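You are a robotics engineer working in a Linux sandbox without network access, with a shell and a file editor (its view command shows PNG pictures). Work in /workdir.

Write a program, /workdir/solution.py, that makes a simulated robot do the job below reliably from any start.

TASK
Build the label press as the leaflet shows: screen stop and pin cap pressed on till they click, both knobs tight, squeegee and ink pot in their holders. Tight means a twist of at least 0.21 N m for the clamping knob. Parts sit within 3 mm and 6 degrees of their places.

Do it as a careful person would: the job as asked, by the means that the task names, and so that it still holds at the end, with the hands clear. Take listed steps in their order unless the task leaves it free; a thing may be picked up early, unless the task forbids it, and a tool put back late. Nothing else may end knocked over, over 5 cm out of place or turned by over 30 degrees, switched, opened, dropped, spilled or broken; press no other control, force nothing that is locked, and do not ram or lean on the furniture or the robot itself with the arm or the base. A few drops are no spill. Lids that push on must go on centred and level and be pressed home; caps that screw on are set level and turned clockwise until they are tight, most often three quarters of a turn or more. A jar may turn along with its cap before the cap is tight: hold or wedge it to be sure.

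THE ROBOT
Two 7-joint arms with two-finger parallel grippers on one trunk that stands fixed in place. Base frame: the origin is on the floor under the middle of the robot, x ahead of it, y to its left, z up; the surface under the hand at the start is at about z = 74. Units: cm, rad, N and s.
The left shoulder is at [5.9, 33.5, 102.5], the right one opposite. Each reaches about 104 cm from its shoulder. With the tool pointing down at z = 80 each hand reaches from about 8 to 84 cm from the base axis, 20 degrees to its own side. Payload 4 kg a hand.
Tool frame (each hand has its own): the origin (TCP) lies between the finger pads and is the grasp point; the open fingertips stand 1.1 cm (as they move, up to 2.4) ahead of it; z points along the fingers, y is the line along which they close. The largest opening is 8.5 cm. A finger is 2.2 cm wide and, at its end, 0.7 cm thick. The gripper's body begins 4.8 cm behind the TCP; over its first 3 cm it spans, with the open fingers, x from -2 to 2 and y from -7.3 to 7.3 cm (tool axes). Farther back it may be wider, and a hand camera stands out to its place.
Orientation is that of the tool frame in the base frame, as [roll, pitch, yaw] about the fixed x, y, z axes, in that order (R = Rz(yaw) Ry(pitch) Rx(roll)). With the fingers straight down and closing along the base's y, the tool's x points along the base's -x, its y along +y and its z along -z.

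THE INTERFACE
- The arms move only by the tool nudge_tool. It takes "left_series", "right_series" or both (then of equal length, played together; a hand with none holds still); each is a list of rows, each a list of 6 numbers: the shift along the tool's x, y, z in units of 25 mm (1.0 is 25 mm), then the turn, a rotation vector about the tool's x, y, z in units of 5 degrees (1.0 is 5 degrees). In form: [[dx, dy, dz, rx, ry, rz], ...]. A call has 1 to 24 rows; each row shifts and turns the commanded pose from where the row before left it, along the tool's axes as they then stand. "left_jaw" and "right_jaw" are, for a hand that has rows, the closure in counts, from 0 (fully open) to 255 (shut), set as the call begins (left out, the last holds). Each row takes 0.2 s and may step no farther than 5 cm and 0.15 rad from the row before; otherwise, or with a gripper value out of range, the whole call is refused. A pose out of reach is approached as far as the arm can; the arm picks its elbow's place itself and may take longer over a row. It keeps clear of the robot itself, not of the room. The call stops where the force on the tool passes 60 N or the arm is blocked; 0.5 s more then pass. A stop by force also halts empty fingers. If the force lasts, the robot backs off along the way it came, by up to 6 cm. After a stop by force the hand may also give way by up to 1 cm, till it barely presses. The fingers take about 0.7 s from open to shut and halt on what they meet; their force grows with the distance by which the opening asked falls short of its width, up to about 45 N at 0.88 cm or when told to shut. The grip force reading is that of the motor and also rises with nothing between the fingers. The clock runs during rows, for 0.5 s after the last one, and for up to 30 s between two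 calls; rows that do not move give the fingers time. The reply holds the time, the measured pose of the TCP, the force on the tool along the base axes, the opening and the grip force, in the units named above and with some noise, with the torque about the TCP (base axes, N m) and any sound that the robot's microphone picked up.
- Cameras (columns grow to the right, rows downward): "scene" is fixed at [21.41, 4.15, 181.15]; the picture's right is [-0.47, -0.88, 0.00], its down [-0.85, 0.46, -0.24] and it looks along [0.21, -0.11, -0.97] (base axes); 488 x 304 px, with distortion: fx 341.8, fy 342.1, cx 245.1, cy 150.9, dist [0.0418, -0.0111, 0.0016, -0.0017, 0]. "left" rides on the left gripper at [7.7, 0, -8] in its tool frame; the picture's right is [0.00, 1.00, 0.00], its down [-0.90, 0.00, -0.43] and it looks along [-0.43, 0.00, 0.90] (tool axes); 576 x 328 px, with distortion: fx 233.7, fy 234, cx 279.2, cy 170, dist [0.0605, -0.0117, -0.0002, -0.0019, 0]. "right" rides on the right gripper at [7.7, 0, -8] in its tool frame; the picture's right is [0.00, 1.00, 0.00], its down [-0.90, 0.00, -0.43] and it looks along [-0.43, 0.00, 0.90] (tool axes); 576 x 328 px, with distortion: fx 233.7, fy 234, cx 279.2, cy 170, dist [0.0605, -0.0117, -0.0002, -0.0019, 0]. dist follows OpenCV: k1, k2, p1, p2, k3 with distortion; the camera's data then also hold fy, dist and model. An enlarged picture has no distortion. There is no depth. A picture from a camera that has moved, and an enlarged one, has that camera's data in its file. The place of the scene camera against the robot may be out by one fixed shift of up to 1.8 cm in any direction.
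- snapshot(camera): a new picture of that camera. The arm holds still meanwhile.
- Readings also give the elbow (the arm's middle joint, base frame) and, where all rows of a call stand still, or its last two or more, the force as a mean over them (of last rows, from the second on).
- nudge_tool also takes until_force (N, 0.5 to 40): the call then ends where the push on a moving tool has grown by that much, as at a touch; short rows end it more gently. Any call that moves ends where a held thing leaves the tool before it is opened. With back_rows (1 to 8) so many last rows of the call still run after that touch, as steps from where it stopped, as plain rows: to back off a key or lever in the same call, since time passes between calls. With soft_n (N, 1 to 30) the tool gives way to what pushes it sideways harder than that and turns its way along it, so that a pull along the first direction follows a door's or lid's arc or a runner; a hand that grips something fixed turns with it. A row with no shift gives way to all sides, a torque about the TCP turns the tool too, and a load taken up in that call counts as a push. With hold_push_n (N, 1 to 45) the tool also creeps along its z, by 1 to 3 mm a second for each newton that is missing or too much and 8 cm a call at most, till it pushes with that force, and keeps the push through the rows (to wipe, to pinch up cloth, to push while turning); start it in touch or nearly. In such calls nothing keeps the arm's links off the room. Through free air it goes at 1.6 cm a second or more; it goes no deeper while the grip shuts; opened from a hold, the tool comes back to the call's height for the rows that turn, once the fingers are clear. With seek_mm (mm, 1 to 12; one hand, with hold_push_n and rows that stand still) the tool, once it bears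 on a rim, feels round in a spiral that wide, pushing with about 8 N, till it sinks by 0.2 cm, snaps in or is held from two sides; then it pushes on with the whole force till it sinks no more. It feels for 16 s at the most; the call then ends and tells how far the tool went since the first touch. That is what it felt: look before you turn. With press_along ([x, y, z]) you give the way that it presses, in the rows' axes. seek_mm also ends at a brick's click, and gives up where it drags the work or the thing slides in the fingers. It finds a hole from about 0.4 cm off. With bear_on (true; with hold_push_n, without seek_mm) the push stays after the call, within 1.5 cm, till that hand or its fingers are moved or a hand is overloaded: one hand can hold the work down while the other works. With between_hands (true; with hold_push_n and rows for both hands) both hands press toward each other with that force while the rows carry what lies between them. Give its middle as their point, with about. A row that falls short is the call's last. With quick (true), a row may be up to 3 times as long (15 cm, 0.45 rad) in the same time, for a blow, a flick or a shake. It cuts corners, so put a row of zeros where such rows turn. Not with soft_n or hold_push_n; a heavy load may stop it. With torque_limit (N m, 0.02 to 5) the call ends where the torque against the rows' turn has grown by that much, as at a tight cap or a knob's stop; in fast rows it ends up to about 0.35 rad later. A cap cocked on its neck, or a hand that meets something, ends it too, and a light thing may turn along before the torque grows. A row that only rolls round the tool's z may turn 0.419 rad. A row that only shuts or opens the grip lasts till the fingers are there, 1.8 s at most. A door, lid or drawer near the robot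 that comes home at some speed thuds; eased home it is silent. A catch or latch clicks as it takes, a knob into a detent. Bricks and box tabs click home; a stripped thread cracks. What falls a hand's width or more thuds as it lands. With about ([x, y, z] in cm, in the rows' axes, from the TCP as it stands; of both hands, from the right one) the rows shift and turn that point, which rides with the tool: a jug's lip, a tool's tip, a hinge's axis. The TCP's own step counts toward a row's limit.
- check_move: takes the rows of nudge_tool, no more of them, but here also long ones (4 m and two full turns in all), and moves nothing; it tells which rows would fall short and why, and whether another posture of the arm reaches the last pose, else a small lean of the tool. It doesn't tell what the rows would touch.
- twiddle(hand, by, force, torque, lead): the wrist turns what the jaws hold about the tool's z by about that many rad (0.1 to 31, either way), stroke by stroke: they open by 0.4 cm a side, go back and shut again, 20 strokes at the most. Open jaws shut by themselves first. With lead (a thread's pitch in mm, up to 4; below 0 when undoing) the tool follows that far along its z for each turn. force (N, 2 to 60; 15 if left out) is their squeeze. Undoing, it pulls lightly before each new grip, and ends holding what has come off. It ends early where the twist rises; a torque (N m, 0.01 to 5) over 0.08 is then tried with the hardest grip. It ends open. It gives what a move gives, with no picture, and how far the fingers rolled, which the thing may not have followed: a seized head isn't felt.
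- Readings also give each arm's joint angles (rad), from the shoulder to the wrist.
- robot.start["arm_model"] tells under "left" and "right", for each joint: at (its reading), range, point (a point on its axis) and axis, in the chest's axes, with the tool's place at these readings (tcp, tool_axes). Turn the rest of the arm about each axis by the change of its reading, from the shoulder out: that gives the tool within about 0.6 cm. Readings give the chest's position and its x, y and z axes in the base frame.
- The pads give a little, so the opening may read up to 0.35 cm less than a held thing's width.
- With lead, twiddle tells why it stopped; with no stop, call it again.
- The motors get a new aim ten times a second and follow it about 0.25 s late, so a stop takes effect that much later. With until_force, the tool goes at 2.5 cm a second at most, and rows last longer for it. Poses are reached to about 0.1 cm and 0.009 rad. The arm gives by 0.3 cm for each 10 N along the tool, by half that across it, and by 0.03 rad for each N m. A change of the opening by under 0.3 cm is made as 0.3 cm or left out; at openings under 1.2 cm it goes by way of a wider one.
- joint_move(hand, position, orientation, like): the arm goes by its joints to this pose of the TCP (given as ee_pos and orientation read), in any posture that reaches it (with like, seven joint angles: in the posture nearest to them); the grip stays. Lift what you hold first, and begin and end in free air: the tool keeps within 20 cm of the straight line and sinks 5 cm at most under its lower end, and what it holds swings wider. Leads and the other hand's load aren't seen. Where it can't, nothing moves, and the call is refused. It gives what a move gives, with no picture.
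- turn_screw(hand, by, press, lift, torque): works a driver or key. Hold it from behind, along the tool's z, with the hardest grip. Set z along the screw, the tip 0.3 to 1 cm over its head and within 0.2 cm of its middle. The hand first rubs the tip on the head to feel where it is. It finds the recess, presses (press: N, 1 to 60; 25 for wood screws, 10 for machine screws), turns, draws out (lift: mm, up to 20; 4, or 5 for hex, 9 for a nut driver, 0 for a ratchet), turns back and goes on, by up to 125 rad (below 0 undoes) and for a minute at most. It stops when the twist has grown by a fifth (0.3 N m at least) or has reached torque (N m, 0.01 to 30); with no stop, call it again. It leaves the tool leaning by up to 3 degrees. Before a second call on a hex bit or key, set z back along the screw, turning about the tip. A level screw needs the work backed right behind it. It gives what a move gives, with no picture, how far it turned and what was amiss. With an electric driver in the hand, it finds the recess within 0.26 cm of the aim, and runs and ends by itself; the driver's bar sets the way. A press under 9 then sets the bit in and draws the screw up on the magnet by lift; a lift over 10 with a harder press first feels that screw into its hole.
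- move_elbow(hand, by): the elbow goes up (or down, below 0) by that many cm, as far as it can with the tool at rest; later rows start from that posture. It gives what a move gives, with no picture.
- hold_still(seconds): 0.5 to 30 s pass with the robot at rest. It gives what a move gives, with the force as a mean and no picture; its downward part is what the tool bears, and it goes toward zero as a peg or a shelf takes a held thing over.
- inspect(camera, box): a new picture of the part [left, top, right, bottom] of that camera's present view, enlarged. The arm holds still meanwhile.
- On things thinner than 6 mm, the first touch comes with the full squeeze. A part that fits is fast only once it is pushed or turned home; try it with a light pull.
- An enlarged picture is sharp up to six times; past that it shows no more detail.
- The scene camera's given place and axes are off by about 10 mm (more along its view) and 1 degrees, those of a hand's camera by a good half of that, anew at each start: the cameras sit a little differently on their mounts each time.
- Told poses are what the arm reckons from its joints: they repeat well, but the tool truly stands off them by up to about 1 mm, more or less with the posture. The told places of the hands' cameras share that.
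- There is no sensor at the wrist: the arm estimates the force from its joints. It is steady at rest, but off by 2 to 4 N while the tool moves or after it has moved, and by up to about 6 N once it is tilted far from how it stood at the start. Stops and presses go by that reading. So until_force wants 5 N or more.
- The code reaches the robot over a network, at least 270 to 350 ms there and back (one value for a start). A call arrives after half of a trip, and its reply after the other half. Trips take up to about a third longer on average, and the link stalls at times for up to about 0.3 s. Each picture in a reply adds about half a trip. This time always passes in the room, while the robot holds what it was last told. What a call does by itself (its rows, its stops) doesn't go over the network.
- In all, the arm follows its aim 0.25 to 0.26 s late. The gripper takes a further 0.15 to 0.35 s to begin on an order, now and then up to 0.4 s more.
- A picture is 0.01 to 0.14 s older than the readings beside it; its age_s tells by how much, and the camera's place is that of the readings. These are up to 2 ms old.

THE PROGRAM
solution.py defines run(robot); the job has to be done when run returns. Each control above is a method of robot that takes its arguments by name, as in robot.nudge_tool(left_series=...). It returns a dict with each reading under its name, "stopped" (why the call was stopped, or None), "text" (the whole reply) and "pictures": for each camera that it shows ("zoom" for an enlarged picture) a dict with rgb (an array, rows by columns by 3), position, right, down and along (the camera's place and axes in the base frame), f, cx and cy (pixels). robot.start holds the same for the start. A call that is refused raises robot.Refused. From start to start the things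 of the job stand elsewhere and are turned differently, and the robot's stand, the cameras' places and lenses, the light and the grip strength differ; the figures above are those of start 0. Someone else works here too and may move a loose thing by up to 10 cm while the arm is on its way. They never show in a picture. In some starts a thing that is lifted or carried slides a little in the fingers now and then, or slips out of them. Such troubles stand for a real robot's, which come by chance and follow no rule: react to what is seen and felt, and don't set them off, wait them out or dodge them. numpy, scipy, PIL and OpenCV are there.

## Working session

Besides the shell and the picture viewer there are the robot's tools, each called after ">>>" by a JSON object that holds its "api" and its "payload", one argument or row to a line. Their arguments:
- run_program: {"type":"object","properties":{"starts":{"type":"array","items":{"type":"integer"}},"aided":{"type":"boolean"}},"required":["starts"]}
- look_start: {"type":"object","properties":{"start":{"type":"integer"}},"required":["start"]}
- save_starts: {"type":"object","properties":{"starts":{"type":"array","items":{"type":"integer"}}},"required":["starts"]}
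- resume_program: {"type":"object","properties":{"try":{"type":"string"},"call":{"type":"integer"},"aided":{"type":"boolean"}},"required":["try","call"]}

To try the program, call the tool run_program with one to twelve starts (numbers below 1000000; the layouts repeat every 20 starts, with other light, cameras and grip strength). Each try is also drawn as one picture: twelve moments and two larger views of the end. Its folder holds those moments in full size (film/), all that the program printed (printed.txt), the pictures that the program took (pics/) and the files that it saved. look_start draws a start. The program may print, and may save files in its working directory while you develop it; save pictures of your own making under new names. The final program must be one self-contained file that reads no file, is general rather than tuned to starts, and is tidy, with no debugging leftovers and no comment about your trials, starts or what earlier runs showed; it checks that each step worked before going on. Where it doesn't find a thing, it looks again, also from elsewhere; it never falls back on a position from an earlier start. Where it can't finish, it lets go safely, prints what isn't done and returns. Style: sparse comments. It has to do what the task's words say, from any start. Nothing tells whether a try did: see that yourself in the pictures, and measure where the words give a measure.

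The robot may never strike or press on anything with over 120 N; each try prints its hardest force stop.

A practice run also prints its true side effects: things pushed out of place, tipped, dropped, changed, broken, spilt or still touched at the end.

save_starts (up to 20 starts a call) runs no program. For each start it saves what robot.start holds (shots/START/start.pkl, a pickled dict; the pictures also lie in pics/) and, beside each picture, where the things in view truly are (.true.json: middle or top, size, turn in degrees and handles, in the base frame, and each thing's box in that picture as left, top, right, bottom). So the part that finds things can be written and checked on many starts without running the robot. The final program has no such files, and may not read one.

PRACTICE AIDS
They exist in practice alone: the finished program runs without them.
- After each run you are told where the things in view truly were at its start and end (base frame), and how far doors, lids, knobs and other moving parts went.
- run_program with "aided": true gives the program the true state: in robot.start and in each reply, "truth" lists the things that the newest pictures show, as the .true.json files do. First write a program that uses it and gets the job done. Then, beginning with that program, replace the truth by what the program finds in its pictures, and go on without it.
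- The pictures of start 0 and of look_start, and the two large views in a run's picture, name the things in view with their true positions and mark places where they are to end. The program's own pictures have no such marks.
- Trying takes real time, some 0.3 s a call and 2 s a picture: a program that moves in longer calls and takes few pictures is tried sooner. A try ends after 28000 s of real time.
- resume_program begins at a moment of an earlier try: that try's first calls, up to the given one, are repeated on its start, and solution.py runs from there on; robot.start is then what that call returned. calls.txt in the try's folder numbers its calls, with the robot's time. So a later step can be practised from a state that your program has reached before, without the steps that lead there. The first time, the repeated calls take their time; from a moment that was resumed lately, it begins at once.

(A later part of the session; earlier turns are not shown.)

```bash
cd /workdir && cat src/g_move.py
```

```text
# ---------------------------------------------------------------- taking things and setting them down

IN_HAND = np.array([0.12, 0.05, 0.08, 0.012, 0.03, 0.012])


class Handler(Scene):
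    def relook(self, hand, thing):
        """Refits a loose thing from close by, and tells whether it is still there."""
        view, shape = hand.picture(thing.corners, 2.0), thing.shape
        others = self.near(thing.mid, 10, [thing])
        canvas = Canvas(view, thing.mid, 7, top=self.top)
        level = (thing.kind.alike[:, :3, :3] @ thing.kind.rests[0][2, :3] @ thing.T[2, :3]).max() > 0.999
        prior = FLAT if level or thing.cradled else LYING
        step = np.clip(0.3 / shape.radius, 0.02, 0.1)
        fits = [refine(shape, T, [view], prior, others=others)
                for T in (thing.T, snap(shape, thing.T, view, 0.8, turns=(-step, 0, step), density=9, others=others, level=True))]
        colours = [canvas.judge(shape, fit.T, others)[0] for fit in fits]
        fit, colour = max(zip(fits, colours), key=lambda pair: 2 * pair[0].support + pair[1])
        note("relook", thing.name, gap(thing.T, fit.T).round(2), round(fit.support, 2), round(colour, 2))  #dev
        if fit.support < (0.2 if colour < 0.85 else 0.06) or fit.support + 0.5 * colour < 0.42:
            return False
        thing.T = mouth_first(fit.T, view) if thing.kind is CAP else fit.T
        return True

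    def pick(self, plan):
        planner, hand, thing = plan.planner, plan.hand, plan.planner.thing
        before = thing.T = thing.T @ plan.turn
        hand.travel(shifted(before @ plan.grasp, Z * HOVER), OPEN, [before @ plan.grasp])
        if not self.relook(hand, thing):
            self.forget(thing)
            self.observe(hand, 24)
            raise Moved(f"the {thing.name} is no longer where it lay")
        tool = thing.T @ plan.grasp
        free = list(itertools.takewhile(lambda s: all(planner.room(shifted(tool, Z * h), plan.width + s, 0.04) for h in (0, 1.5, 3.5)),
                                        (planner.play, 1.6, 2.4, 3.2, 4.0)))
        if not free or norm(gap(before, thing.T)[3:]) > 0.3:
            raise Moved(f"the {thing.name} lies otherwise than was thought")
        jaw = plan.width + max(planner.play, 0.6 * free[-1])
        hand.check(hand.line(shifted(tool, Z * (thing.corners[:, 2].max() + 4 - tool[2, 3])), jaw=jaw, rest=2))
        reply = hand.line(tool, until_force=9)
        if reply["stopped"] or not hand.at(tool, 0.35):
            hand.line(shifted(hand.T, Z * HOVER))
            raise Trouble(f"the fingers met something on their way to the {thing.name}")
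        hand.set_jaw(0)
        if not -0.65 < hand.opening - plan.width < 0.35:
            hand.set_jaw(jaw)
            hand.line(shifted(hand.T, Z * HOVER))
            self.forget(thing)
            raise Trouble(f"the fingers missed the {thing.name}")
        self.things.remove(thing)
        hand.held, hand.grip, hand.width, thing.cradled = thing, inv(plan.grasp), hand.opening, False
        hand.check(hand.line(shifted(hand.T, Z * 2), step=1))
        hand.check(hand.line(shifted(hand.T, Z * (HOVER - 2)), step=2.5))
        self.regard(hand, [hand.picture(hand.load, 1.0)])

    def regard(self, hand, views):
        """Finds how the held thing sits in the fingers. The hand's own view comes last."""
        hand.check()
        shape, tool = hand.held.shape, views[-1].tool
        T = tool @ hand.grip
        about = tool @ frame([0, 0, fingertip(hand.width) - 0.8])
        others = self.near(apply(T, shape.mid), 4, [hand.held]) + views[-1].screens * (len(views) > 1)
        step = min(0.05, 0.2 / shape.radius)
        slides = np.array(list(itertools.product(span(1.2, 0.15), span(1.05, 0.15) + 0.45, span(9 * step, step))))
        poses = about @ np.array([frame([x, 0, z], rot(Y * a)) for x, z, a in slides]) @ inv(about) @ T
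        slid = best_of(shape, poses, T, views, others, 11, 0.05 * np.linalg.norm(slides * (1, 1, 4), axis=1))
        fits = [refine(shape, T, views, IN_HAND, FINE + FINE[-3:], others, about=about),
                refine(shape, slid, views, IN_HAND * (1.5, 1, 1.5, 1, 1.5, 1), FINE + FINE[-3:], others, about=about)]
        canvas = Canvas(views[-1], about[:3, 3], 8)
        merits = [fit.support + 0.3 * canvas.judge(shape, fit.T)[0] - 0.1 * norm(gap(T, fit.T)[:3]) for fit in fits]
        note("regard", hand.held.name, *[(gap(np.eye(4), inv(about) @ f.T @ inv(T) @ about).round(2), round(f.support, 2), round(m, 2)) for f, m in zip(fits, merits)])  #dev
        # One camera tells little of depth, so a slide counts only where it shows across the view.
        shift = max(np.ptp([view.pixels(apply(fit.T, shape.P[::7])) for fit in fits], axis=0).max() * norm(view.eye - about[:3, 3]) / view.f
                    for view in views)
        fit = fits[int(merits[1] > merits[0] + 0.04 and shift > 0.12)]
        hand.grip = inv(tool) @ fit.T
        return fit

    def let_go(self, hand, spare, away=Z * HOVER):
        """Opens the fingers and draws them away. The thing is known where it was left."""
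        thing, hand.held = hand.held, None
        thing.T = hand.T @ hand.grip
        hand.set_jaw(hand.width + 0.25 + spare)
        self.things.append(thing)
        hand.line(shifted(hand.T, unit(away) * 2), step=1)
        hand.line(shifted(hand.T, away - unit(away) * 2), step=2.5)
        return thing

    def set_down(self, hand, target):
        tool = target @ inv(hand.grip)
        hand.travel(shifted(tool, Z * 3), then=[tool])
        self.regard(hand, [hand.picture(hand.load, 1.0)])
        tool = target @ inv(hand.grip)
        hand.check(hand.line(shifted(tool, Z * 1.0), step=2))
        hand.push(shifted(tool, -Z * 0.15), 6)
        thing = self.let_go(hand, 0.9)
        thing.T = frame([*thing.T[:2, 3], target[2, 3]], target[:3, :3])

    def fetch(self, kind, way, handicaps):
        """Takes a part, regripping it on the table where need be, so that it can go along the way."""
        for _ in range(8):
            thing = self.locate(kind)
            plan = Planner(self, thing).plan(way, handicaps)
            if plan.cost > 7.5:
                plan = min(plan, Planner(self, thing, True).plan(way, handicaps), key=lambda plan: plan.cost)
            if plan.cost == np.inf:
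                self.forget(thing, True)
                raise Trouble(f"no grasp suits the {kind.name}")
            try:
                self.pick(plan)
                if plan.final:
                    return plan
                self.set_down(plan.hand, plan.target)
            except Moved as trouble:
                print(trouble)
            except Trouble:
                self.shun(plan)
                raise
        raise Trouble(f"the {kind.name} could not be taken")

    def shun(self, plan):
        """Makes this hand, and most of all the grasps near this one, less welcome from now on."""
        kind, hand, j = plan.key
        G = grasps_of(kind)[0]
        for k, near in enumerate(np.trace(G[:, :3, :3] @ G[j, :3, :3].T, axis1=1, axis2=2) > 2.85):
            self.bans[kind, hand, k] = self.bans.get((kind, hand, k), 0) + (1.8 if near else 0.3)

    def unload(self, hand):
        """Leaves the hand empty and clear of the work."""
        if hand.held and abs(hand.opening - hand.width) < 0.45:
            hand.line(shifted(hand.T, Z * 4), step=1, until_force=15)
            planner = Planner(self, hand.held)
            hand.held.T = hand.T @ hand.grip
            for target in planner.refuges(hand)[:3]:
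                try:
                    return self.set_down(hand, target)
                except Dropped:
                    break
                except Trouble:
                    continue
            else:
                hand.push(shifted(hand.T, -Z * (hand.load[:, 2].min() - self.level)), 6)
                self.forget(self.let_go(hand, 0.9), True)
        if hand.held:
            self.miss(hand.held.kind, hand.load.mean(0), True)
            hand.held = None
```

```bash
cd /workdir && cat src/d_hand.py src/e_plan.py
```

```text
# ---------------------------------------------------------------- the arms

OPEN = 8.5
ALOFT = TABLE + 27


class Trouble(Exception):
    """A step went wrong in a way that a fresh look and a new try may mend."""


class Dropped(Trouble):
    pass


class Moved(Trouble):
    pass


class Shifted(Trouble):
    pass


class Blocked(Trouble):
    pass


class Lost(Trouble):
    pass


def fingertip(width):
    """How far the fingertips stand ahead of the TCP at this opening."""
    return math.sqrt(5.7 ** 2 - (width / 2 - 0.55) ** 2) - 3.25


def finger_outlines(width):
    y, z = width / 2, fingertip(width)
    pad = np.array([[y, z - 4], [y + 1.3, z - 4], [y + 1.3, z - 0.9], [y + 0.7, z], [y, z]])
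    links = np.array([[0.6, -9], [7, -9], [max(7, y + 3.1), -6.5], [y + 3.1, z - 4.1], [y + 1.3, z - 3.6], [y, z - 3.8], [0.6, -7]])
    return (pad, 1.1), (links, 1.85)


@functools.lru_cache(None)
def finger_shape(width):
    s = Shape()
    for (outline, half), side in itertools.product(finger_outlines(width), (1, -1)):
        s.prism(outline * (side, 1), -half, half, ALONG_X, top=0, foot=0, side=0)
    return s.done()


def box_points(low, high, pitch):
    grid = np.meshgrid(*[np.linspace(a, b, math.ceil((b - a) / pitch) + 1) for a, b in zip(low, high)])
    P = np.stack(grid, -1).reshape(-1, 3)
    return P[(np.isclose(P, low) | np.isclose(P, high)).any(1)]


@functools.lru_cache(None)
def hand_points(width):
    """Points on the skin of the fingers, and of the rest of the hand up to the wrist."""
    groups = []
    for (outline, half), pitch in zip(finger_outlines(width), (0.55, 1.2)):
        ring = np.vstack([np.linspace(a, b, math.ceil(norm(b - a) / pitch), endpoint=False)
                          for a, b in zip(outline, np.roll(outline, -1, 0))])
        groups.append(np.array([(x, side * y, z) for x in np.linspace(-half, half, 4) for y, z in ring for side in (1, -1)]))
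    body = [groups[1], box_points((-1.8, -2.4, -6), (1.8, 2.4, -4.8), 1.2), box_points((-5.8, -2.5, -11.6), (-3, 2.5, -8), 1.8),
            box_points((6.4, -2.3, -11.5), (10, 2.3, -7.8), 1.8), box_points((4, -4.6, -17), (7.8, 4.6, -14), 3)]
    body += [np.c_[circle(3.9 if z > -13 else 4.9, 12), np.full(12, z)] for z in np.arange(-10, -37, -3.0)]
    return groups[0], np.vstack(body)


class Arm:
    """The arm's reach, from the joint model taken as a shoulder, an elbow and a wrist."""

    SWIVELS = np.radians([0, -15, 15, -30, 30])

    def __init__(self, model, chest):
        self.limits = np.array(model["range"])
        points, axes, T = [], [], np.eye(4)
        for point, axis, at in zip(np.array(model["point"]), unit(model["axis"]), model["at"]):
            points.append(apply(T, point))
            axes.append(T[:3, :3] @ axis)
            T = T @ frame(point) @ spin(-at * axis) @ frame(-point)
        self.signs = np.sign(np.array(axes)[::2, 2])
        self.home = T[:3, :3] @ np.array(model["tool_axes"]).T
        self.shoulder = np.array(model["point"][1]) + chest
        self.upper, self.fore = points[3][2] - points[1][2], points[5][2] - points[3][2]
        self.tool = apply(T, model["tcp"])[2] - points[5][2]

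    def postures(self, poses):
        """Joint angles for each pose and each swivel of the elbow, and the shoulder's distance from the wrist."""
        d = poses[:, :3, 3] - poses[:, :3, 2] * self.tool - self.shoulder
        stretch = np.linalg.norm(d, axis=1)
        D = np.clip(stretch, 12, self.upper + self.fore - 0.01)[:, None, None]
        d = unit(d)[:, None]
        up = unit(Z - d * d[..., 2:])
        out = np.cos(self.SWIVELS)[:, None] * up + np.sin(self.SWIVELS)[:, None] * np.cross(d, up)
        a = (self.upper ** 2 - self.fore ** 2 + D * D) / (2 * D)
        elbow = a * d + np.sqrt(self.upper ** 2 - a * a) * out
        z1, z2 = unit(elbow), unit(D * d - elbow)
        y = unit(np.cross(z1, z2))
        upper = np.stack([np.cross(y, z1), y, z1], -1)
        wrist = np.stack([np.cross(y, z2), y, z2], -2) @ (poses[:, None, :3, :3] @ self.home.T)

        def ball(M):
            return np.arctan2(M[..., 1, 2], M[..., 0, 2]), np.arccos(np.clip(M[..., 2, 2], -1, 1)), np.arctan2(M[..., 2, 1], -M[..., 2, 0])

        q = np.stack([*ball(upper), np.arccos(np.clip((z1 * z2).sum(-1), -1, 1)), *ball(wrist)], -1)
        q[..., ::2] *= self.signs
        return q, stretch

    def elbow_top(self, T):
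        return self.shoulder[2] + self.upper * math.cos(self.postures(T[None])[0][0, 0, 1])

    def ease(self, poses):
        """A cost for each pose that grows near the joints' ends and is infinite out of reach, and its posture."""
        q, stretch = self.postures(np.array(poses).reshape(-1, 4, 4))
        room = np.minimum(q - self.limits[:, 0], self.limits[:, 1] - q)
        cost = (np.clip(0.35 - room, 0, None) ** 2).sum(-1) * 12 + np.abs(self.SWIVELS) * 0.5
        cost += np.clip(0.3 - q[..., 5], 0, None) * 2 + np.clip(np.abs(q[..., 4]) - 1.6, 0, None)
        cost[room.min(-1) < 0.07] = np.inf
        k = cost.argmin(1)
        i = np.arange(len(k))
        far = stretch - (self.upper + self.fore - 5)
        return cost[i, k] + np.where(far > 4, np.inf, np.clip(far, 0, None) * 0.15), q[i, k]


def swing(A, B, lap=0, step=4.8, turn=0.145):
    """Poses from A to B in steps that a row may take; lap 1 rolls the long way round."""
    axis = np.cross(A[:3, 2], B[:3, 2])
    tilt = unit(axis) * math.atan2(norm(axis), A[:3, 2] @ B[:3, 2])
    roll = rotvec((rot(tilt) @ A[:3, :3]).T @ B[:3, :3])[2]
    roll -= lap * math.copysign(2 * math.pi, roll)
    shift = B[:3, 3] - A[:3, 3]
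    n = max(1, math.ceil(max(norm(shift) / step, math.hypot(norm(tilt), roll) / turn)))
    return [frame(A[:3, 3] + s * shift, rot(s * tilt) @ A[:3, :3] @ rot(s * roll * Z)) for s in np.arange(1, n + 1) / n]


def rows_through(poses):
    steps = [inv(A) @ B for A, B in zip(poses, poses[1:])]
    return [[float(x) for x in np.r_[S[:3, 3] / 2.5, rotvec(S[:3, :3]) / rad(5)].round(5)] for S in steps]


class Hand:
    def __init__(self, job, name):
        self.job, self.robot, self.name = job, job.robot, name
        start = self.robot.start
        self.arm = Arm(start["arm_model"][name], np.array(start["chest position"]))
        self.side = 1 if name == "left" else -1
        self.fix, self.offset, self.bias, self.mounts = np.eye(4), np.eye(4), np.zeros(3), []
        self.held, self.grip, self.width, self.tint = None, None, 0.0, None
        self.parked, self.mean, self.usual = False, self.told, np.zeros(3)
        self.lens = start["pictures"][name]
        self.first = self.take_in(self.lens)

    def reading(self, what):
        return np.array(self.job.state[f"{self.name}_{what}"], float)

    @property
    def opening(self):
        return float(self.reading("opening"))

    @property
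    def told(self):
        return frame(self.reading("ee_pos"), Rotation.from_euler("xyz", self.reading("orientation")).as_matrix())

    @property
    def T(self):
        """The tool's pose, in the terms of the camera's last picture; offset is what the base's look has added."""
        return self.offset @ shifted(self.told, self.bias)

    @property
    def load(self):
        """The held thing's corners."""
        return apply(self.T @ self.grip, self.held.shape.corners)

    @property
    def camera(self):
        return self.T @ self.mount @ self.fix

    def take_in(self, pic):
        view = View(pic, self.fix, self.tint)
        if len(self.mounts) < 12:
            self.mounts.append(inv(self.told) @ view.told)
            mounts = np.array(self.mounts)
            self.mount = frame(mounts[:, :3, 3].mean(0), Rotation.from_matrix(mounts[:, :3, :3]).mean().as_matrix())
        view.mount, view.fingers = self.mount, [finger_shape(round(self.opening, 1))]
        self.bias = view.tool[:3, 3] - self.told[:3, 3]
        view.told = self.offset @ view.told
        return view

    def picture(self, points=None, margin=1.0):
        """The whole view, or an enlargement round these points."""
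        lens = self.lens
        h, w = lens["rgb"].shape[:2]
        if points is not None:
            C = apply(inv(self.camera), np.reshape(points, (-1, 3)))
            C = C[C[:, 2] > 2]
        if points is None or not len(C):
            return self.take_in(self.job.call("snapshot", camera=self.name)["pictures"][self.name])
        xy = C[:, :2] / C[:, 2:]
        r2 = np.minimum((xy * xy).sum(1, keepdims=True), 2.5)
        k1, k2 = lens.get("dist", (0, 0))[:2]
        uv = xy * (1 + k1 * r2 + k2 * r2 * r2) * lens["f"] + (lens["cx"], lens["cy"])
        pad = margin * lens["f"] / C[:, 2].mean()
        low, high = np.clip(uv.min(0) - pad, 0, (w, h)), np.clip(uv.max(0) + pad, 0, (w, h))
        size = np.array([w, h]) * np.clip(((high - low) / (w, h)).max(), 1 / 6, 1)
        low = np.clip((low + high - size) / 2, 0, (w, h) - size)
        box = [int(v) for v in (*low, *(low + size))]
        return self.take_in(self.job.call("inspect", camera=self.name, box=box)["pictures"]["zoom"])

    def play(self, rows, jaw=None, **options):
        if jaw is not None:
            options[f"{self.name}_jaw"] = int(np.clip(round(255 * (1 - jaw / OPEN)), 0, 255))
        for k in range(0, len(rows), 24):
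            reply = self.job.call("nudge_tool", **{f"{self.name}_series": rows[k:k + 24]}, **options)
            self.reckon(rows[k:k + 24])
            if reply["stopped"]:
                break
        return reply

    def reckon(self, rows):
        """Each move ends with an error of its own; mean is the pose about which they scatter."""
        for row in np.array(rows):
            self.mean = self.mean @ frame(row[:3] * 2.5, rot(row[3:] * rad(5)))
        miss = gap(self.mean, self.told)
        self.mean = nudged(self.mean, miss * (0.35 if norm(miss[:3]) < 0.17 and norm(miss[3:]) < 0.012 else 1))

    def rows_to(self, T, step):
        A = self.offset @ shifted(self.mean, self.bias)
        return rows_through([A, *swing(A, T, step=step)])

    def line(self, T, step=4.8, jaw=None, rest=0, **options):
        return self.play(self.rows_to(T, step) + [[0.0] * 6] * rest, jaw, **options)

    def set_jaw(self, width):
        return self.play([[0.0] * 6], width)

    def push(self, T, force, step=0.25):
        """Moves on to T, slowly, till the push has grown by force."""
        reply = self.line(T, max(step, norm(gap(self.T, T)[:3]) / 22), until_force=force)
        self.check()
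        return reply

    def bear(self, way, force, rows=3, **options):
        """Presses along the way with this force."""
        reply = self.play([[0.0] * 6] * rows, hold_push_n=force, press_along=(way @ self.T[:3, :3]).tolist(), **options)
        self.check()
        return reply

    def at(self, T, within=0.6):
        d = gap(self.T, T)
        return norm(d[:3]) < within and norm(d[3:]) < within * 0.05

    def can_follow(self, poses):
        keep = np.unique(np.linspace(0, len(poses) - 1, min(24, len(poses))).round().astype(int))
        rows = rows_through([self.T] + [poses[k] for k in keep])
        return "fall short" not in self.robot.check_move(**{f"{self.name}_series": rows})["text"]

    def can_reach(self, T):
        """Whether the robot has any posture for this pose."""
        text = self.robot.check_move(**{f"{self.name}_series": rows_through([self.T, *swing(self.T, T, step=25, turn=0.5)])})["text"]
        return "fall short" not in text or "another posture" in text

    def roll_room(self, poses):
        """How near the last joint would come to its end along the poses."""
        q = self.arm.postures(np.array([self.T, *poses]))[0][:, 0]
        wrist = np.unwrap(q[:, 6] + np.cos(np.minimum(q[:, 5], math.pi / 2)) * np.unwrap(q[:, 4]))
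        now = self.reading("joint angles")
        end = now[6] + math.cos(min(abs(now[5]), math.pi / 2)) * now[4] + wrist[-1] - wrist[0]
        return self.arm.limits[6, 1] - abs(end)

    def skin(self, T, width, every=2):
        P = np.vstack(hand_points(round(width, 1)))[::every]
        if self.held:
            P = np.r_[P, apply(self.grip, self.held.shape.corners)]
        return apply(T, P)

    def hull(self):
        """A tree of points on the whole arm as it stands."""
        joints = self.arm.shoulder, self.reading("elbow"), self.T[:3, 3] - self.T[:3, 2] * self.arm.tool
        ball = unit(box_points((-1, -1, -1), (1, 1, 1), 0.7)) * 5.2
        links = [P + ball for A, B in zip(joints, joints[1:]) for P in np.linspace(A, B, 14)]
        return cKDTree(np.vstack([self.skin(self.T, self.opening, 1), *links]))

    def routes(self, T, width):
        """Ways to T over everything on the table and round the other arm, simplest first."""
        A, job = self.T, self.job
        other = job.other(self).hull()

        def apart(P):
            return other.query(self.skin(P, width), distance_upper_bound=6)[0].min()

        least = min(4.5, apart(A) - 0.7, apart(T) - 0.7)
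        lift = max(TABLE + 9.0 - self.skin(P, width)[:, 2].min() + P[2, 3] for P in (A, *swing(A, T, step=20, turn=0.4)))
        middle = (A[:3, 3] + T[:3, 3]) / 2 - self.arm.shoulder
        detours = [None] + [self.arm.shoulder[:2] + unit(middle[:2]) * r for r in (45, 35)]
        asides = (0,) if job.other(self).parked else (0, 12, 22)
        for extra, aside, via, lap in itertools.product((0, 3, 7, 14), asides, detours, (0, 1)):
            B, C = (shifted(P, Z * max(0, lift + extra - P[2, 3])) for P in (A, T))
            near = [norm(P[:3, 3] - job.other(self).T[:3, 3]) < 45 for P in (A, T)]
            E, F = (shifted(P, Y * self.side * aside * k) for P, k in zip((B, C), near))
            bend = np.zeros(3) if via is None else np.r_[via - (E[:2, 3] + F[:2, 3]) / 2, 0]
            length = norm(F[:3, 3] - E[:3, 3]) + 1e-3
            cruise = swing(E, F, lap, step=4.8 * length / (length + 3.2 * norm(bend)))
            cruise = [shifted(P, bend * math.sin(math.pi * (k + 1) / len(cruise))) for k, P in enumerate(cruise)]
            if len(cruise) > 70 or self.roll_room(cruise) < -0.35:
                continue
            up, out, back, down = (swing(P, Q) if norm(gap(P, Q)) > 0.05 else [] for P, Q in ((A, B), (B, E), (F, C), (C, T)))
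            route = up + out + cruise + back + down
            if (all(job.clearance(self.skin(P, width), 1.2, [self.held]) >= 1.2 for P in (out + cruise + back)[:-1])
                    and all(apart(P) >= least for P in route)):
                yield route

    def travel(self, T, jaw=None, then=(), alone=True):
        """Carries the tool to T, in a posture from which the poses in then can be reached."""
        onward = [P for A, B in zip([T, *then], then) for P in swing(A, B)]
        if alone:
            self.job.make_way(self)
        self.parked, self.offset = False, frame(self.usual)
        # High up the shoulder is near its dead point, and straight moves wind the arm up.
        high = not self.held and self.T[2, 3] > ALOFT - 1
        if high or not self.glide(T, jaw, onward) or (self.wound > 1.8 and not self.held):
            self.reposture(T)
            if not self.glide(T, jaw, onward):
                raise Trouble(f"the {self.name} arm can't get there")
        if alone and 0.7 < self.wound < 1.5:
            self.check(self.job.call("move_elbow", hand=self.name, by=0.7 * (self.arm.elbow_top(self.T) - self.reading("elbow")[2])))
        if not self.at(T) or (onward and not self.can_follow(onward)):
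            raise Trouble(f"the {self.name} arm can't get there")

    @property
    def wound(self):
        return abs(self.reading("joint angles")[2])

    def glide(self, T, jaw, onward):
        for route in itertools.islice(self.routes(T, max(self.opening, jaw or 0)), 4):
            if self.can_follow(route + onward):
                self.check(self.play(rows_through([self.T, *route]), jaw))
                if not self.at(T):
                    self.check(self.line(T))
                return True
        return False

    def reposture(self, T):
        """Goes by the joints, elbow up, to somewhere over T."""
        inward = np.r_[self.arm.shoulder[:2] - T[:2, 3], 0]
        aloft = [shifted(T, Z * max(0, ALOFT - T[2, 3]) * k + inward * pull) for k, pull in ((1, 0), (1, 0.12), (0.6, 0), (1, 0.25), (1, -0.3))]
        choices = [(P, q) for P, cost, q in zip(aloft, *self.arm.ease(aloft))
                   if cost < np.inf and self.job.clearance(self.skin(P, OPEN), 4, [self.held]) >= 4][:2]
        out = self.T[:3, 3] - self.arm.shoulder
        hub = frame([*(self.arm.shoulder[:2] + unit(out[:2]) * 36), ALOFT + 6], self.T[:3, :3])
        for start in (shifted(self.T, Z * max(0, ALOFT - self.T[2, 3])), hub):
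            if choices and not self.at(start, 1.5):
                self.check(self.line(start))
            for P, q in choices:
                try:
                    self.check(self.job.call("joint_move", hand=self.name, position=P[:3, 3].tolist(), like=q.tolist(),
                                             orientation=Rotation.from_matrix(P[:3, :3]).as_euler("xyz").tolist()))
                except self.robot.Refused:
                    continue
                return self.reckon([])

    def check(self, reply=None):
        if self.held and self.opening < self.width - 0.45:
            raise Dropped(f"the {self.held.name} slipped out of the fingers")
        if reply and reply["stopped"]:
            raise Trouble(f"the {self.name} arm was stopped: {reply['stopped']}")
        return reply

    def looking(self, point, distance, azimuth, tilt, roll=0.0):
        """The tool's pose for a view of the point, tilted from straight down toward the azimuth."""
        R = rot(Z * azimuth) @ rot(-Y * tilt) @ np.c_[-Y, -X, -Z] @ rot(Z * roll)
        return frame(point - R[:, 2] * distance, R) @ inv(self.mount)


# ---------------------------------------------------------------- choosing a hand and a grasp

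HOVER = 7.0


@functools.lru_cache(None)
def grasps_of(kind):
    """Poses of the tool in the part's frame, their widths and costs, and which of them are spares."""
    found, shallow = [], [(*pinch, least - 0.25, least - 0.75) for *pinch, _, least in kind.pinches]
    for spare, pinches in enumerate((kind.pinches, kind.spares + shallow)):
        for middle, axis, width, most, least in pinches:
            skin = np.vstack(hand_points(round(width + 0.5, 1)))
            pads = [np.array([(x, y, fingertip(width) - 1.25 + z) for x in span(0.9, 0.3) for z in span(1, 0.25)])
                    for y in (width / 2 - 0.35, 0.35 - width / 2)]
            for angle, side, bite in itertools.product(range(0, 360, 15), (1, -1), np.arange(most, least - 0.01, -0.25)):
                z, y = rot(axis * rad(angle)) @ np.roll(axis, 1), side * axis
                G = frame(middle + z * (bite - fingertip(width)), np.c_[np.cross(y, z), y, z])
                holds = not spare or all(kind.shape.distance(apply(G, pad), 0) < 0 for pad in pads)
                if holds and kind.shape.distance(apply(G, skin), 0.05) >= 0.05:
                    found.append((G, width, 0.7 * (most - bite) * (1 + spare) + 0.3 * abs(math.sin(2 * rad(angle))) + spare, bool(spare)))
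    return tuple(np.array(column) for column in zip(*found))


@functools.lru_cache(None)
def hand_corners(width):
    return tuple(P[ConvexHull(P).vertices] for P in hand_points(width))


class Plan:
    """The hand takes the thing with the tool at grasp in its frame, and brings it to the target."""

    def __init__(self, cost, planner, hand, j, turn, target, final):
        self.cost, self.planner, self.hand, self.turn, self.target, self.final = cost, planner, hand, turn, target, final
        self.key, self.grasp, self.width = (planner.kind, hand, j), planner.G[j], planner.widths[j]


class Planner:
    """A keen planner makes do with spare pinches, more slant and less room round the fingers."""

    def __init__(self, job, thing, keen=False):
        self.job, self.thing, self.kind, self.keen = job, thing, thing.kind, keen
        self.G, self.widths, self.costs, self.spare = grasps_of(thing.kind)
        self.slant, self.play, self.margin = (0.6, 0.5, 0.05) if keen else (0.3, 0.9, 0.1)

    def candidates(self, T):
        """The pairs of a like turn and a grasp that come from above and keep off the table, and the tool's poses."""
        tools = T @ self.kind.alike[:, None] @ self.G
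        fine = (abs(tools[..., 2, 1]) < self.slant) & (tools[..., 2, 2] < -0.3) & (self.keen | ~self.spare)
        for width in set(self.widths):
            i, j = np.nonzero(fine & (self.widths == width))
            for P, margin in zip(hand_corners(round(width, 1)), (0.1, 0.5)):
                fine[i, j] &= (tools[i, j, 2, :3] @ P.T).min(1, initial=99) + tools[i, j, 2, 3] > self.job.level + margin
        i, j = np.nonzero(fine)
        return i, j, tools[i, j]

    def strain(self, hand, tools):
        tilt = np.arccos(np.clip(-tools[:, 2, 2], -1, 1))
        return hand.arm.ease(tools)[0] + 0.6 * tilt ** 2 + 4 * abs(tools[:, 2, 1])

    def room(self, tool, width, least):
        fingers, body = hand_points(round(min(width, OPEN), 1))
        return min(self.job.clearance(apply(tool, fingers), least + 0.1, [self.thing]),
                   self.job.clearance(apply(tool, body), least + 0.45, [self.thing]) - 0.35) >= least

    def options(self, hand, way, spare, least):
        """For each grasp its cost along the way, and the like turn of the part that makes it so."""
        i, j, tools = self.candidates(way[-1])
        moves = [T @ inv(way[-1]) for T in way]
        strain = np.max([self.strain(hand, move @ tools) for move in moves], 0)
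        cost, turn = np.full(len(self.G), np.inf), np.zeros(len(self.G), int)
        for k in strain.argsort()[:np.isfinite(strain).sum()]:
            if cost[j[k]] == np.inf and all(self.room(move @ tools[k], self.widths[j[k]] + extra, least)
                                            for move, extra in [(moves[-1], 0), *((move, spare) for move in moves[::-1])]):
                cost[j[k]], turn[j[k]] = strain[k], i[k]
        return cost, turn

    def on_table(self, hand, T):
        return self.options(hand, [shifted(T, Z * h) for h in (HOVER, HOVER / 2, 0)], self.play, self.margin)

    def rough(self, hand, T):
        """The costs of on_table, were nothing in the way."""
        _, j, tools = self.candidates(T)
        cost = np.full(len(self.G), np.inf)
        np.minimum.at(cost, j, self.strain(hand, tools))
        return cost

    def halts(self):
        """Poses on the table in which the thing might be set down and gripped anew."""
        kind, now = self.kind, self.thing.T[2, :3]
        usual = (kind.alike[:, :3, :3] @ kind.rests[0][2, :3] @ now).max() > 0.95
        for spot in self.job.free_spots(self.thing):
            for rest in kind.all_rests[:1 if usual else None]:
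                for yaw in np.arange(0, kind.period(rest) - 0.01, rad(20)):
                    yield frame([*spot, self.job.level], rot(Z * yaw)) @ rest

    def refuges(self, hand):
        """The halts at which the hand can set the thing down as it holds it now, easiest first."""
        found = []
        for T in self.halts():
            T = max(T @ self.kind.alike, key=lambda P: P[2, :3] @ hand.grip[2, :3] * -1 - abs(P[2, :3] @ hand.grip[1, :3]))
            for P in (T, frame(T[:3, 3]) @ spin(Z * math.pi) @ frame(R=T[:3, :3])):
                tool = P @ inv(hand.grip)
                found.append((self.strain(hand, tool[None])[0] + norm(gap(hand.T, tool) * (0.02, 0.02, 0, 0.3, 0.3, 0.3)), P, tool))
        found.sort(key=lambda f: f[0])
        return [P for cost, P, tool in found[:40] if cost < np.inf and self.room(tool, hand.width + 1, 0.0)]

    def plan(self, way, handicaps):
        """The next move toward the end of the way: straight there, or to a halt on the table."""
        hands, bans = self.job.hands, self.job.bans
        own = np.array([[cost + bans.get((self.kind, hand, j), 0) for j, cost in enumerate(self.costs)] for hand in hands])
        pick, pick_turn = map(np.array, zip(*[self.on_table(hand, self.thing.T) for hand in hands]))
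        place, place_turn = map(np.array, zip(*[Planner(self.job, self.thing).options(hand, way, 0.7, 0.02) for hand in hands]))
        place += handicaps
        if self.kind is KNOB:
            place[:, self.G[:, 2, 2] > -0.999] = np.inf  # it is turned in the grasp that sets it on
        if place.min() == np.inf:
            raise Blocked(f"the fingers have no room to fit the {self.kind.name}")
        pick, target, final = pick + own + 2 * self.keen, way[-1], True
        cost = (pick + place).min()
        note("plan", self.kind.name, self.keen, np.isfinite(pick).sum(1), np.isfinite(place).sum(1), (pick + place).min(1).round(2))  #dev
        if cost > 5 and pick.min() < np.inf:
            halt = self.relay(pick, place, own)
            if halt and halt[0] + 2.5 < cost:
                (_, target, place, place_turn), cost, final = halt, halt[0] + 2.5, False
        h, j = np.unravel_index((pick + place).argmin(), pick.shape)
        return Plan(cost, self, hands[h], j, self.kind.alike[pick_turn[h, j]], target @ self.kind.alike[place_turn[h, j]], final)

    def relay(self, pick, place, own):
        """The best first halt on a way over up to three: its cost, its pose, and the costs and turns of the grasps there."""
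        halts, hands = list(self.halts()), self.job.hands
        if not halts:
            return None
        M, checked = np.array([[self.rough(hand, T) for hand in hands] for T in halts]), {}
        for attempt in range(26):
            onward = place
            for _ in range(3):
                rest = (M + own + onward).min((1, 2))
                onward = np.minimum(place, (M + rest[:, None, None] + 2.5).min(0))
            total = (pick + M).min((1, 2)) + rest
            k = total.argmin() if attempt < 25 else min(checked, key=total.__getitem__)
            if total[k] == np.inf:
                return None
            if k in checked:
                note("relay", total[k].round(2), halts[k][:3, 3].round(1), halts[k][2, :3].round(2))  #dev
                return total[k], halts[k], M[k], checked[k]
            M[k], checked[k] = map(np.array, zip(*[self.on_table(hand, halts[k]) for hand in hands]))
```

```bash
cd /workdir && cat src/f_scene.py
```

```text
# ---------------------------------------------------------------- knowing the table

SPOTS = {"right": [(54, -20), (54, -55), (30, -58), (30, -20)], "left": [(54, 15), (30, 18)]}
MORE_SPOTS = {"right": [(42, -38), (68, -40), (45, -76), (22, -40), (66, -14)], "left": [(42, 0), (68, 8), (44, 36), (22, 2), (22, 36)]}


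class Scene:
    """The robot, and what it knows of the things on the table."""

    def __init__(self, robot):
        self.robot, self.state = robot, dict(robot.start)
        self.hands = self.left, self.right = Hand(self, "left"), Hand(self, "right")
        self.things, self.hints, self.upset, self.bans = [], [], {}, {}
        self.base = self.top = self.cells = None
        self.level, self.snaps, self.surveyed = TABLE, 0, False

    def call(self, name, **arguments):
        reply = getattr(self.robot, name)(**arguments)
        self.state.update(reply)
        self.snaps += ("snap" in str(reply.get("heard"))) - ("pop" in str(reply.get("heard")))
        return reply

    def other(self, hand):
        return self.left if hand is self.right else self.right

    def clearance(self, P, limit, skip=()):
        limit = min(limit, P[:, 2].min() - self.level)
        low, high = P.min(0), P.max(0)
        for shape, T in self.bodies(skip):
            mid = apply(T, shape.mid)
            if norm(mid - np.clip(mid, low, high)) < shape.radius + limit:
                limit = shape.distance(apply(inv(T), P), limit)
        return limit

    def bodies(self, skip=()):
        """Every known shape with its pose."""
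        lying = [(thing.shape, thing.T) for thing in self.things if thing not in skip]
        return lying + [(hand.held.shape, hand.T @ hand.grip) for hand in self.hands if hand.held and hand.held not in skip]

    def near(self, point, reach, skip=()):
        return [(shape, T) for shape, T in self.bodies(skip) if norm(apply(T, shape.mid) - point) < reach + shape.radius]

    def free_spots(self, thing, most=9):
        size = thing.shape.radius
        room = cv2.distanceTransform(np.uint8(beyond(self.top, GRID) < -1), cv2.DIST_L2, 3)
        for other in self.things:
            if other is not thing:
                room = np.minimum(room, beyond(ConvexHull(other.corners[:, :2]).equations, GRID))
        reach = [abs(np.linalg.norm(GRID[..., :2] - hand.arm.shoulder[:2], axis=2) - 50) for hand in self.hands]
        merit = np.where(room > size + 2, np.minimum(room - size, 7) - 0.15 * np.maximum(*reach) - np.clip(np.minimum(*reach) - 12, 0, None), -99)
        spots = []
        while len(spots) < most and merit.max() > -15:
            spots.append(GRID[np.unravel_index(merit.argmax(), merit.shape)][:2])
            merit[np.linalg.norm(GRID[..., :2] - spots[-1], axis=2) < 11] = -99
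        return spots

    def make_way(self, hand):
        self.park(self.other(hand))

    def park(self, hand):
        if not hand.parked:
            hand.travel(frame([34, hand.side * 60, 106], rot(Z * rad(180 + hand.side * 40)) @ DOWN), alone=False)
            hand.parked = True

    def view_from(self, hand, poses, costs, alone=True, jaw=OPEN, margin=2.0, ahead=None):
        """Goes to the easiest of these poses that works, and from which the tool can move by ahead."""
        costs = hand.arm.ease(poses)[0] + costs
        other, reach = self.other(hand).hull(), np.zeros(3) if ahead is None else 2 * ahead
        clear = (poses[k] for k in costs.argsort()[:np.isfinite(costs).sum()]
                 if self.clearance(hand.skin(poses[k], jaw), margin, [hand.held]) >= margin
                 and (alone or other.query(hand.skin(shifted(poses[k], reach), jaw), distance_upper_bound=6)[0].min() > 4))
        for T in itertools.islice(clear, 5 if alone else 14):
            try:
                if alone:
                    self.make_way(hand)
                if hand.can_reach(T):
                    hand.travel(T, None if hand.held else jaw, [] if ahead is None else [shifted(T, ahead)], alone)
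                    return True
            except Dropped:
                raise
            except Trouble:
                continue
        return False

    def look_at(self, hand, spot, distance, swerve=0.0):
        point = np.array([*spot[:2], self.level])
        out = math.atan2(*(point - hand.arm.shoulder)[1::-1])
        ways = list(itertools.product((swerve, out + swerve), np.radians([0, 10, 20, 30, 40, -10, -20, -30])))
        return self.view_from(hand, [hand.looking(point, distance, *way) for way in ways],
                              np.array([2 * abs(tilt) + 0.2 * abs(azimuth - swerve) for azimuth, tilt in ways]))

    def look_round(self, point, distance, hand=None):
        """Brings a camera over the point and then to several sides of it, and gives its hand each time."""
        first = hand or self.nearest_hand(point)
        for hand, sides in ((first, ((0, 0), (70, 28), (-70, 28), (0, 38))), (self.other(first), ((0, 0), (0, 35)))):
            out = math.atan2(*(point - hand.arm.shoulder)[1::-1])
            for side, tilt in np.radians(sides):
                ways = list(itertools.product(np.radians([0, -25, 25]), np.radians([0, 10, -10, 20]), (0, 0.6, 1.0)))
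                poses = [hand.looking(point, distance, out + side + swerve, tilt + lean, side * roll) for swerve, lean, roll in ways]
                if self.view_from(hand, poses, np.array([abs(swerve) + 2 * abs(lean) + 0.1 * roll for swerve, lean, roll in ways])):
                    yield hand

    def nearest_hand(self, point):
        return min(self.hands, key=lambda hand: norm(point[:2] - hand.arm.shoulder[:2]))

    def survey(self):
        """Finds the base and the leaflet, tunes both cameras on the base, then finds the parts."""
        views, found = [], None
        for spots in (SPOTS, MORE_SPOTS):
            for hand in (self.left, self.right):
                mine = [hand.picture() for spot in spots[hand.name] if self.look_at(hand, spot, 42)]
                if hand.tint is None:
                    hand.tint = table_tint([hand.first, *mine])
                for view in mine:
                    view.tint = hand.tint
                views += mine
            found = max(filter(None, map(find_base, views)), key=lambda fit: fit.support * fit.count, default=None)
            if found and found.support > 0.3:
                break
        else:
            raise Trouble("the base is not to be seen")
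        self.base = Thing(BASE, frame([*found.T[:2, 3], TABLE], rot(Z * heading(found.T))))
        self.chart(views)
        right, left = self.tune(self.right), self.tune(self.left)
        self.base.T = nudged(right, gap(right, left) / 2)
        self.level = self.base.T[2, 3]
        self.right.usual, self.left.usual = gap(right, self.base.T)[:3], gap(left, self.base.T)[:3]
        self.chart(views)
        for hand in (self.left, self.right):
            for spot in SPOTS[hand.name]:
                if self.look_at(hand, spot, 42):
                    self.observe(hand)
        self.follow_hints()
        self.surveyed = True

    def chart(self, views):
        cells = survey_map(views)
        self.top = ConvexHull(GRID[cv2.erode(np.uint8(cells > 0), np.ones((3, 3))) > 0][:, :2]).equations - (0, 0, 1)
        leaflet = find_leaflet(cells, views)
        self.things = [self.base] + ([] if leaflet is None else [Thing(LEAFLET, leaflet)])

    def tune(self, hand):
        """Learns how the camera sits on the hand, from views of the base from several sides."""
        point = apply(self.base.T, (0, 0, 1))
        out = math.atan2(*(point - hand.arm.shoulder)[1::-1])
        views = []
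        for distance, azimuth, tilt, roll in ((32, 0, 10, -80), (24, -75, 26, 0), (30, 0, 50, 0), (22, 0, 15, 0), (24, 75, 26, 0), (32, 0, 10, 80)):
            leans = [(k, lean) for k in (1, 0.8, 0.6) for lean in (0, 12, 24, -12, -24)]
            poses = [frame(point, rot(rot(Z * out) @ Y * -rad(lean))) @ frame(-point)
                     @ hand.looking(point, distance, out + k * rad(azimuth), rad(tilt), k * rad(roll)) for k, lean in leans]
            if self.view_from(hand, poses, np.array([4 * (1 - k) + abs(lean) / 20 for k, lean in leans])):
                views.append(hand.picture(self.base.corners, 0.5))
        fit = calibrate(BASE.shape, self.base.T, views) if len(views) > 2 else None
        note("tune", hand.name, len(views), fit and (round(fit.support, 2), gap(self.base.T, fit.T).round(3), fit.sigma[6:].round(3)), hand.fix[:3, 3].round(2))  #dev
        if fit is None or fit.support < 0.35:
            raise Trouble(f"the {hand.name} camera can't be tuned on the base")
        self.base.T = frame(fit.T[:3, 3], rot(Z * heading(fit.T)))
        return self.base.T

    def move_base(self, T):
        move = T @ inv(self.base.T)
        for thing in self.things:
            if thing.fitted or thing is self.base:
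                thing.T = move @ thing.T

    def find_base_again(self):
        was = self.base.T
        for hand in sorted(self.hands, key=lambda hand: norm((was[:3, 3] - hand.arm.shoulder)[:2])):
            for swerve in (0, 0.9):
                if self.look_at(hand, self.base.mid, 44, swerve):
                    view = hand.picture()
                    found = find_base(view, self.fitted())
                    if found and found.support > 0.25:
                        self.move_base(frame([*found.T[:2, 3], self.level], rot(Z * heading(found.T))))
                        fit = settle(BASE.shape, self.base.T, [hand.picture(self.base.corners, 1)], FLAT, (span(1), span(1), [0]),
                                     self.bodies([self.base]))
                        note("base again", gap(was, fit.T).round(2), round(fit.support, 2))  #dev
                        if fit.support > 0.3:
                            return self.move_base(frame([*fit.T[:2, 3], self.level], rot(Z * heading(fit.T))))
                        self.move_base(was)

    def fitted(self):
        """The shape of the base with all that is on it."""
        shape = Shape()
        for thing in self.things:
            if thing.fitted or thing is self.base:
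                shape.add(thing.shape, inv(self.base.T) @ thing.T)
        return Kind("press", shape.done())

    def surplus(self, kind):
        return sum(thing.kind is kind for thing in self.things) - kind.count

    def sought(self):
        """The kinds that an unknown patch may be, and how likely: one that is known may have been moved."""
        kinds = {kind: 1 if self.surplus(kind) < 0 else 0.9 for kind in PARTS if self.surplus(kind) < 0 or self.loose(kind)}
        for kind, like, odds in ((STAND, STAND, 1), (CRADLE, CRADLE, 0.87), (FULL_CRADLE, CRADLE, 1)):
            if self.surplus(like) < 0:
                kinds[kind] = odds
        return kinds

    def add(self, thing, views):
        if thing.kind is FULL_CRADLE:
            parts = [Thing(CRADLE, thing.T), Thing(PIN, thing.T @ PIN_IN_CRADLE)]
            parts[1].quality, parts[1].cradled = thing.quality, True
        else:
            parts = [thing]
        for view in views if thing.kind is CAP else ():
            thing.T = mouth_first(thing.T, view)
        note("found", thing.name, thing.mid.round(2), round(math.degrees(heading(thing.T))), thing.T[2, :3].round(2), round(thing.quality, 2))  #dev
        self.things += parts
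        return parts

    def observe(self, hand, reach=38.0):
        """Forgets things in this view that have gone or are known twice, and looks closely at what is new."""
        view = hand.picture()
        centre = view.on_level((view.w / 2, view.h / 2), self.level)
        canvas = Canvas(view, centre, 8, top=self.top)
        for thing in list(self.things):
            if thing.kind.pinches and not thing.fitted and norm(thing.mid - centre) < reach:
                clear = view.open_to(apply(thing.T, thing.shape.P[::9]), self.near(thing.mid, 12, [thing])).mean()
                if clear > 0.75 and (canvas.judge(thing.shape, thing.T)[0] < -0.1 or self.surplus(thing.kind) > 0):
                    note("gone", thing.name)  #dev
                    self.forget(thing)
        for shape, T in self.bodies():
            canvas.cover(shape, T, 3)
        rim = cv2.dilate(np.uint8(~Canvas(view, centre, 8).free), np.ones((9, 9)), borderValue=1) > 0
        for blob in canvas.blobs(self.level):
            outline = canvas.footprint(blob, self.level + 1)
            spot = outline.mean(0)
            if norm(spot - centre) > reach or np.ptp(outline, axis=0).max() > 40 or not (blob & canvas.free).any():
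                continue
            found = [] if (blob & rim).any() else self.study(hand, outline)
            for thing in found:
                canvas.cover(thing.shape, thing.T, 3)
            if not found:
                self.hints.append(spot)

    def study(self, hand, outline):
        """Names the things within this outline, from an enlarged picture."""
        spot, found = outline.mean(0), []
        view = hand.picture(outline, 2.5)
        canvas = Canvas(view, spot, 7, self.bodies(), self.top)
        area = np.zeros(canvas.free.shape, np.uint8)
        cv2.fillConvexPoly(area, cv2.convexHull(np.int32(canvas.view.pixels(outline))), 1)
        area = cv2.dilate(area, np.ones((7, 7))) > 0
        for _ in range(3):
            patch = np.any([blob & area for blob in canvas.blobs(self.level, 0.8)] + [area & False], 0)
            thing = canvas.identify(self.sought(), patch, self.level, self.upset, self.near(spot, 10))
            if thing is None or self.clearance(apply(thing.T, thing.shape.P[::3]), 0) < -0.45:
                break
            found += self.add(thing, [view])
            canvas.cover(thing.shape, thing.T, 3)
        return found

    def forget(self, thing, upset=False):
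        self.things = [t for t in self.things if t is not thing and not (thing.cradled and t.kind is CRADLE)]
        self.miss(thing.kind, thing.mid, upset)

    def miss(self, kind, spot, upset):
        """Notes where to look for a thing, and whether it may have toppled."""
        self.hints.append(spot)
        if upset or kind in self.upset:
            self.upset[kind] = spot

    def loose(self, kind):
        return sorted((t for t in self.things if t.kind is kind and not t.fitted), key=lambda t: -t.quality)

    def follow_hints(self, kind=None):
        """Looks at the places where something unknown showed, till the kind is found."""
        seen = []
        while self.hints and len(seen) < 8 and not (kind and self.loose(kind)):
            spot = self.hints.pop()
            explained = not kind and self.clearance(np.array([[*spot[:2], self.level + 1.2]]), 1.1) < 1.1
            if not explained and all(norm((spot - other)[:2]) > 6 for other in seen):
                seen.append(spot)
                hand = self.nearest_hand(spot)
                note("hint", spot.round(1))  #dev
                if self.look_at(hand, spot, 34):
                    self.observe(hand, 24)

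    def pin_down(self, kind, point):
        """The thing at this point, in whatever way it lies, from close views on several sides; or None."""
        box = point + box_points((-1, -1, -1), (1, 1, 1), 2) * kind.shape.radius
        views = [hand.picture(box) for hand in itertools.islice(self.look_round(point, 20 + kind.shape.radius), 4)]
        thing = Hunt(kind, views, point, self.near(point, 25), self.level).thing(point) if len(views) > 1 else None
        rests = thing and self.in_bounds(thing.mid) and abs(self.clearance(apply(thing.T, kind.shape.P), 1)) < 0.7
        return self.add(thing, views)[0] if rests else None

    def in_bounds(self, point):
        """Whether the point lies over the table or over the robot's stand."""
        return beyond(self.top, point) < 1 or (point[0] < 22 and abs(point[1]) < 45)

    def hunt(self, kind, spot, reach):
        """Looks for a thing that may lean, or lie on the press or on the robot's stand."""
        spot = np.array([*spot[:2], self.level + 2])
        for double in [t for t in self.things if not t.fitted and self.surplus(t.kind) > 0 and norm(t.mid - spot) < reach]:
            self.forget(double)
        views = [hand.picture() for hand in itertools.islice(self.look_round(spot, 35), 3)]
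        places = Hunt(kind, views, spot, self.bodies(), self.level).places(spot, reach) if len(views) > 1 else ()
        for point in itertools.islice(filter(self.in_bounds, places), 3):
            if self.pin_down(kind, point):
                return

    def searches(self, kind):
        """Looks in ever more places, and pauses after each."""
        yield self.follow_hints(kind)
        for cradle in self.loose(CRADLE) if kind is PIN else ():
            self.forget(cradle)
            yield self.follow_hints(kind)
        if kind in self.upset:
            yield self.hunt(kind, self.upset[kind], 24)
        for spots, distance, swerve in ((SPOTS, 42, 0), (MORE_SPOTS, 36, 0), (SPOTS, 36, 0.9), (MORE_SPOTS, 36, -0.9)):
            for hand in self.hands:
                for spot in spots[hand.name]:
                    if self.look_at(hand, spot, distance, swerve):
                        yield self.observe(hand)
            yield self.follow_hints(kind)
            self.upset.setdefault(kind, self.base.mid)
        for spot in (self.base.mid, *SPOTS["left"], *SPOTS["right"], (20, 0)):
            yield self.hunt(kind, spot, 22)

    def locate(self, kind):
        """A loose thing of this kind. Looks for one if none is known."""
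        for _ in itertools.chain([None], self.searches(kind)):
            for thing in self.loose(kind):
                if not thing.doubtful:
                    return thing
                self.things.remove(thing)
                self.pin_down(kind, thing.mid) or self.things.append(thing)
                self.things[-1].doubtful = False
                return self.things[-1]
        raise Lost(f"the {kind.name} is not to be found")
```

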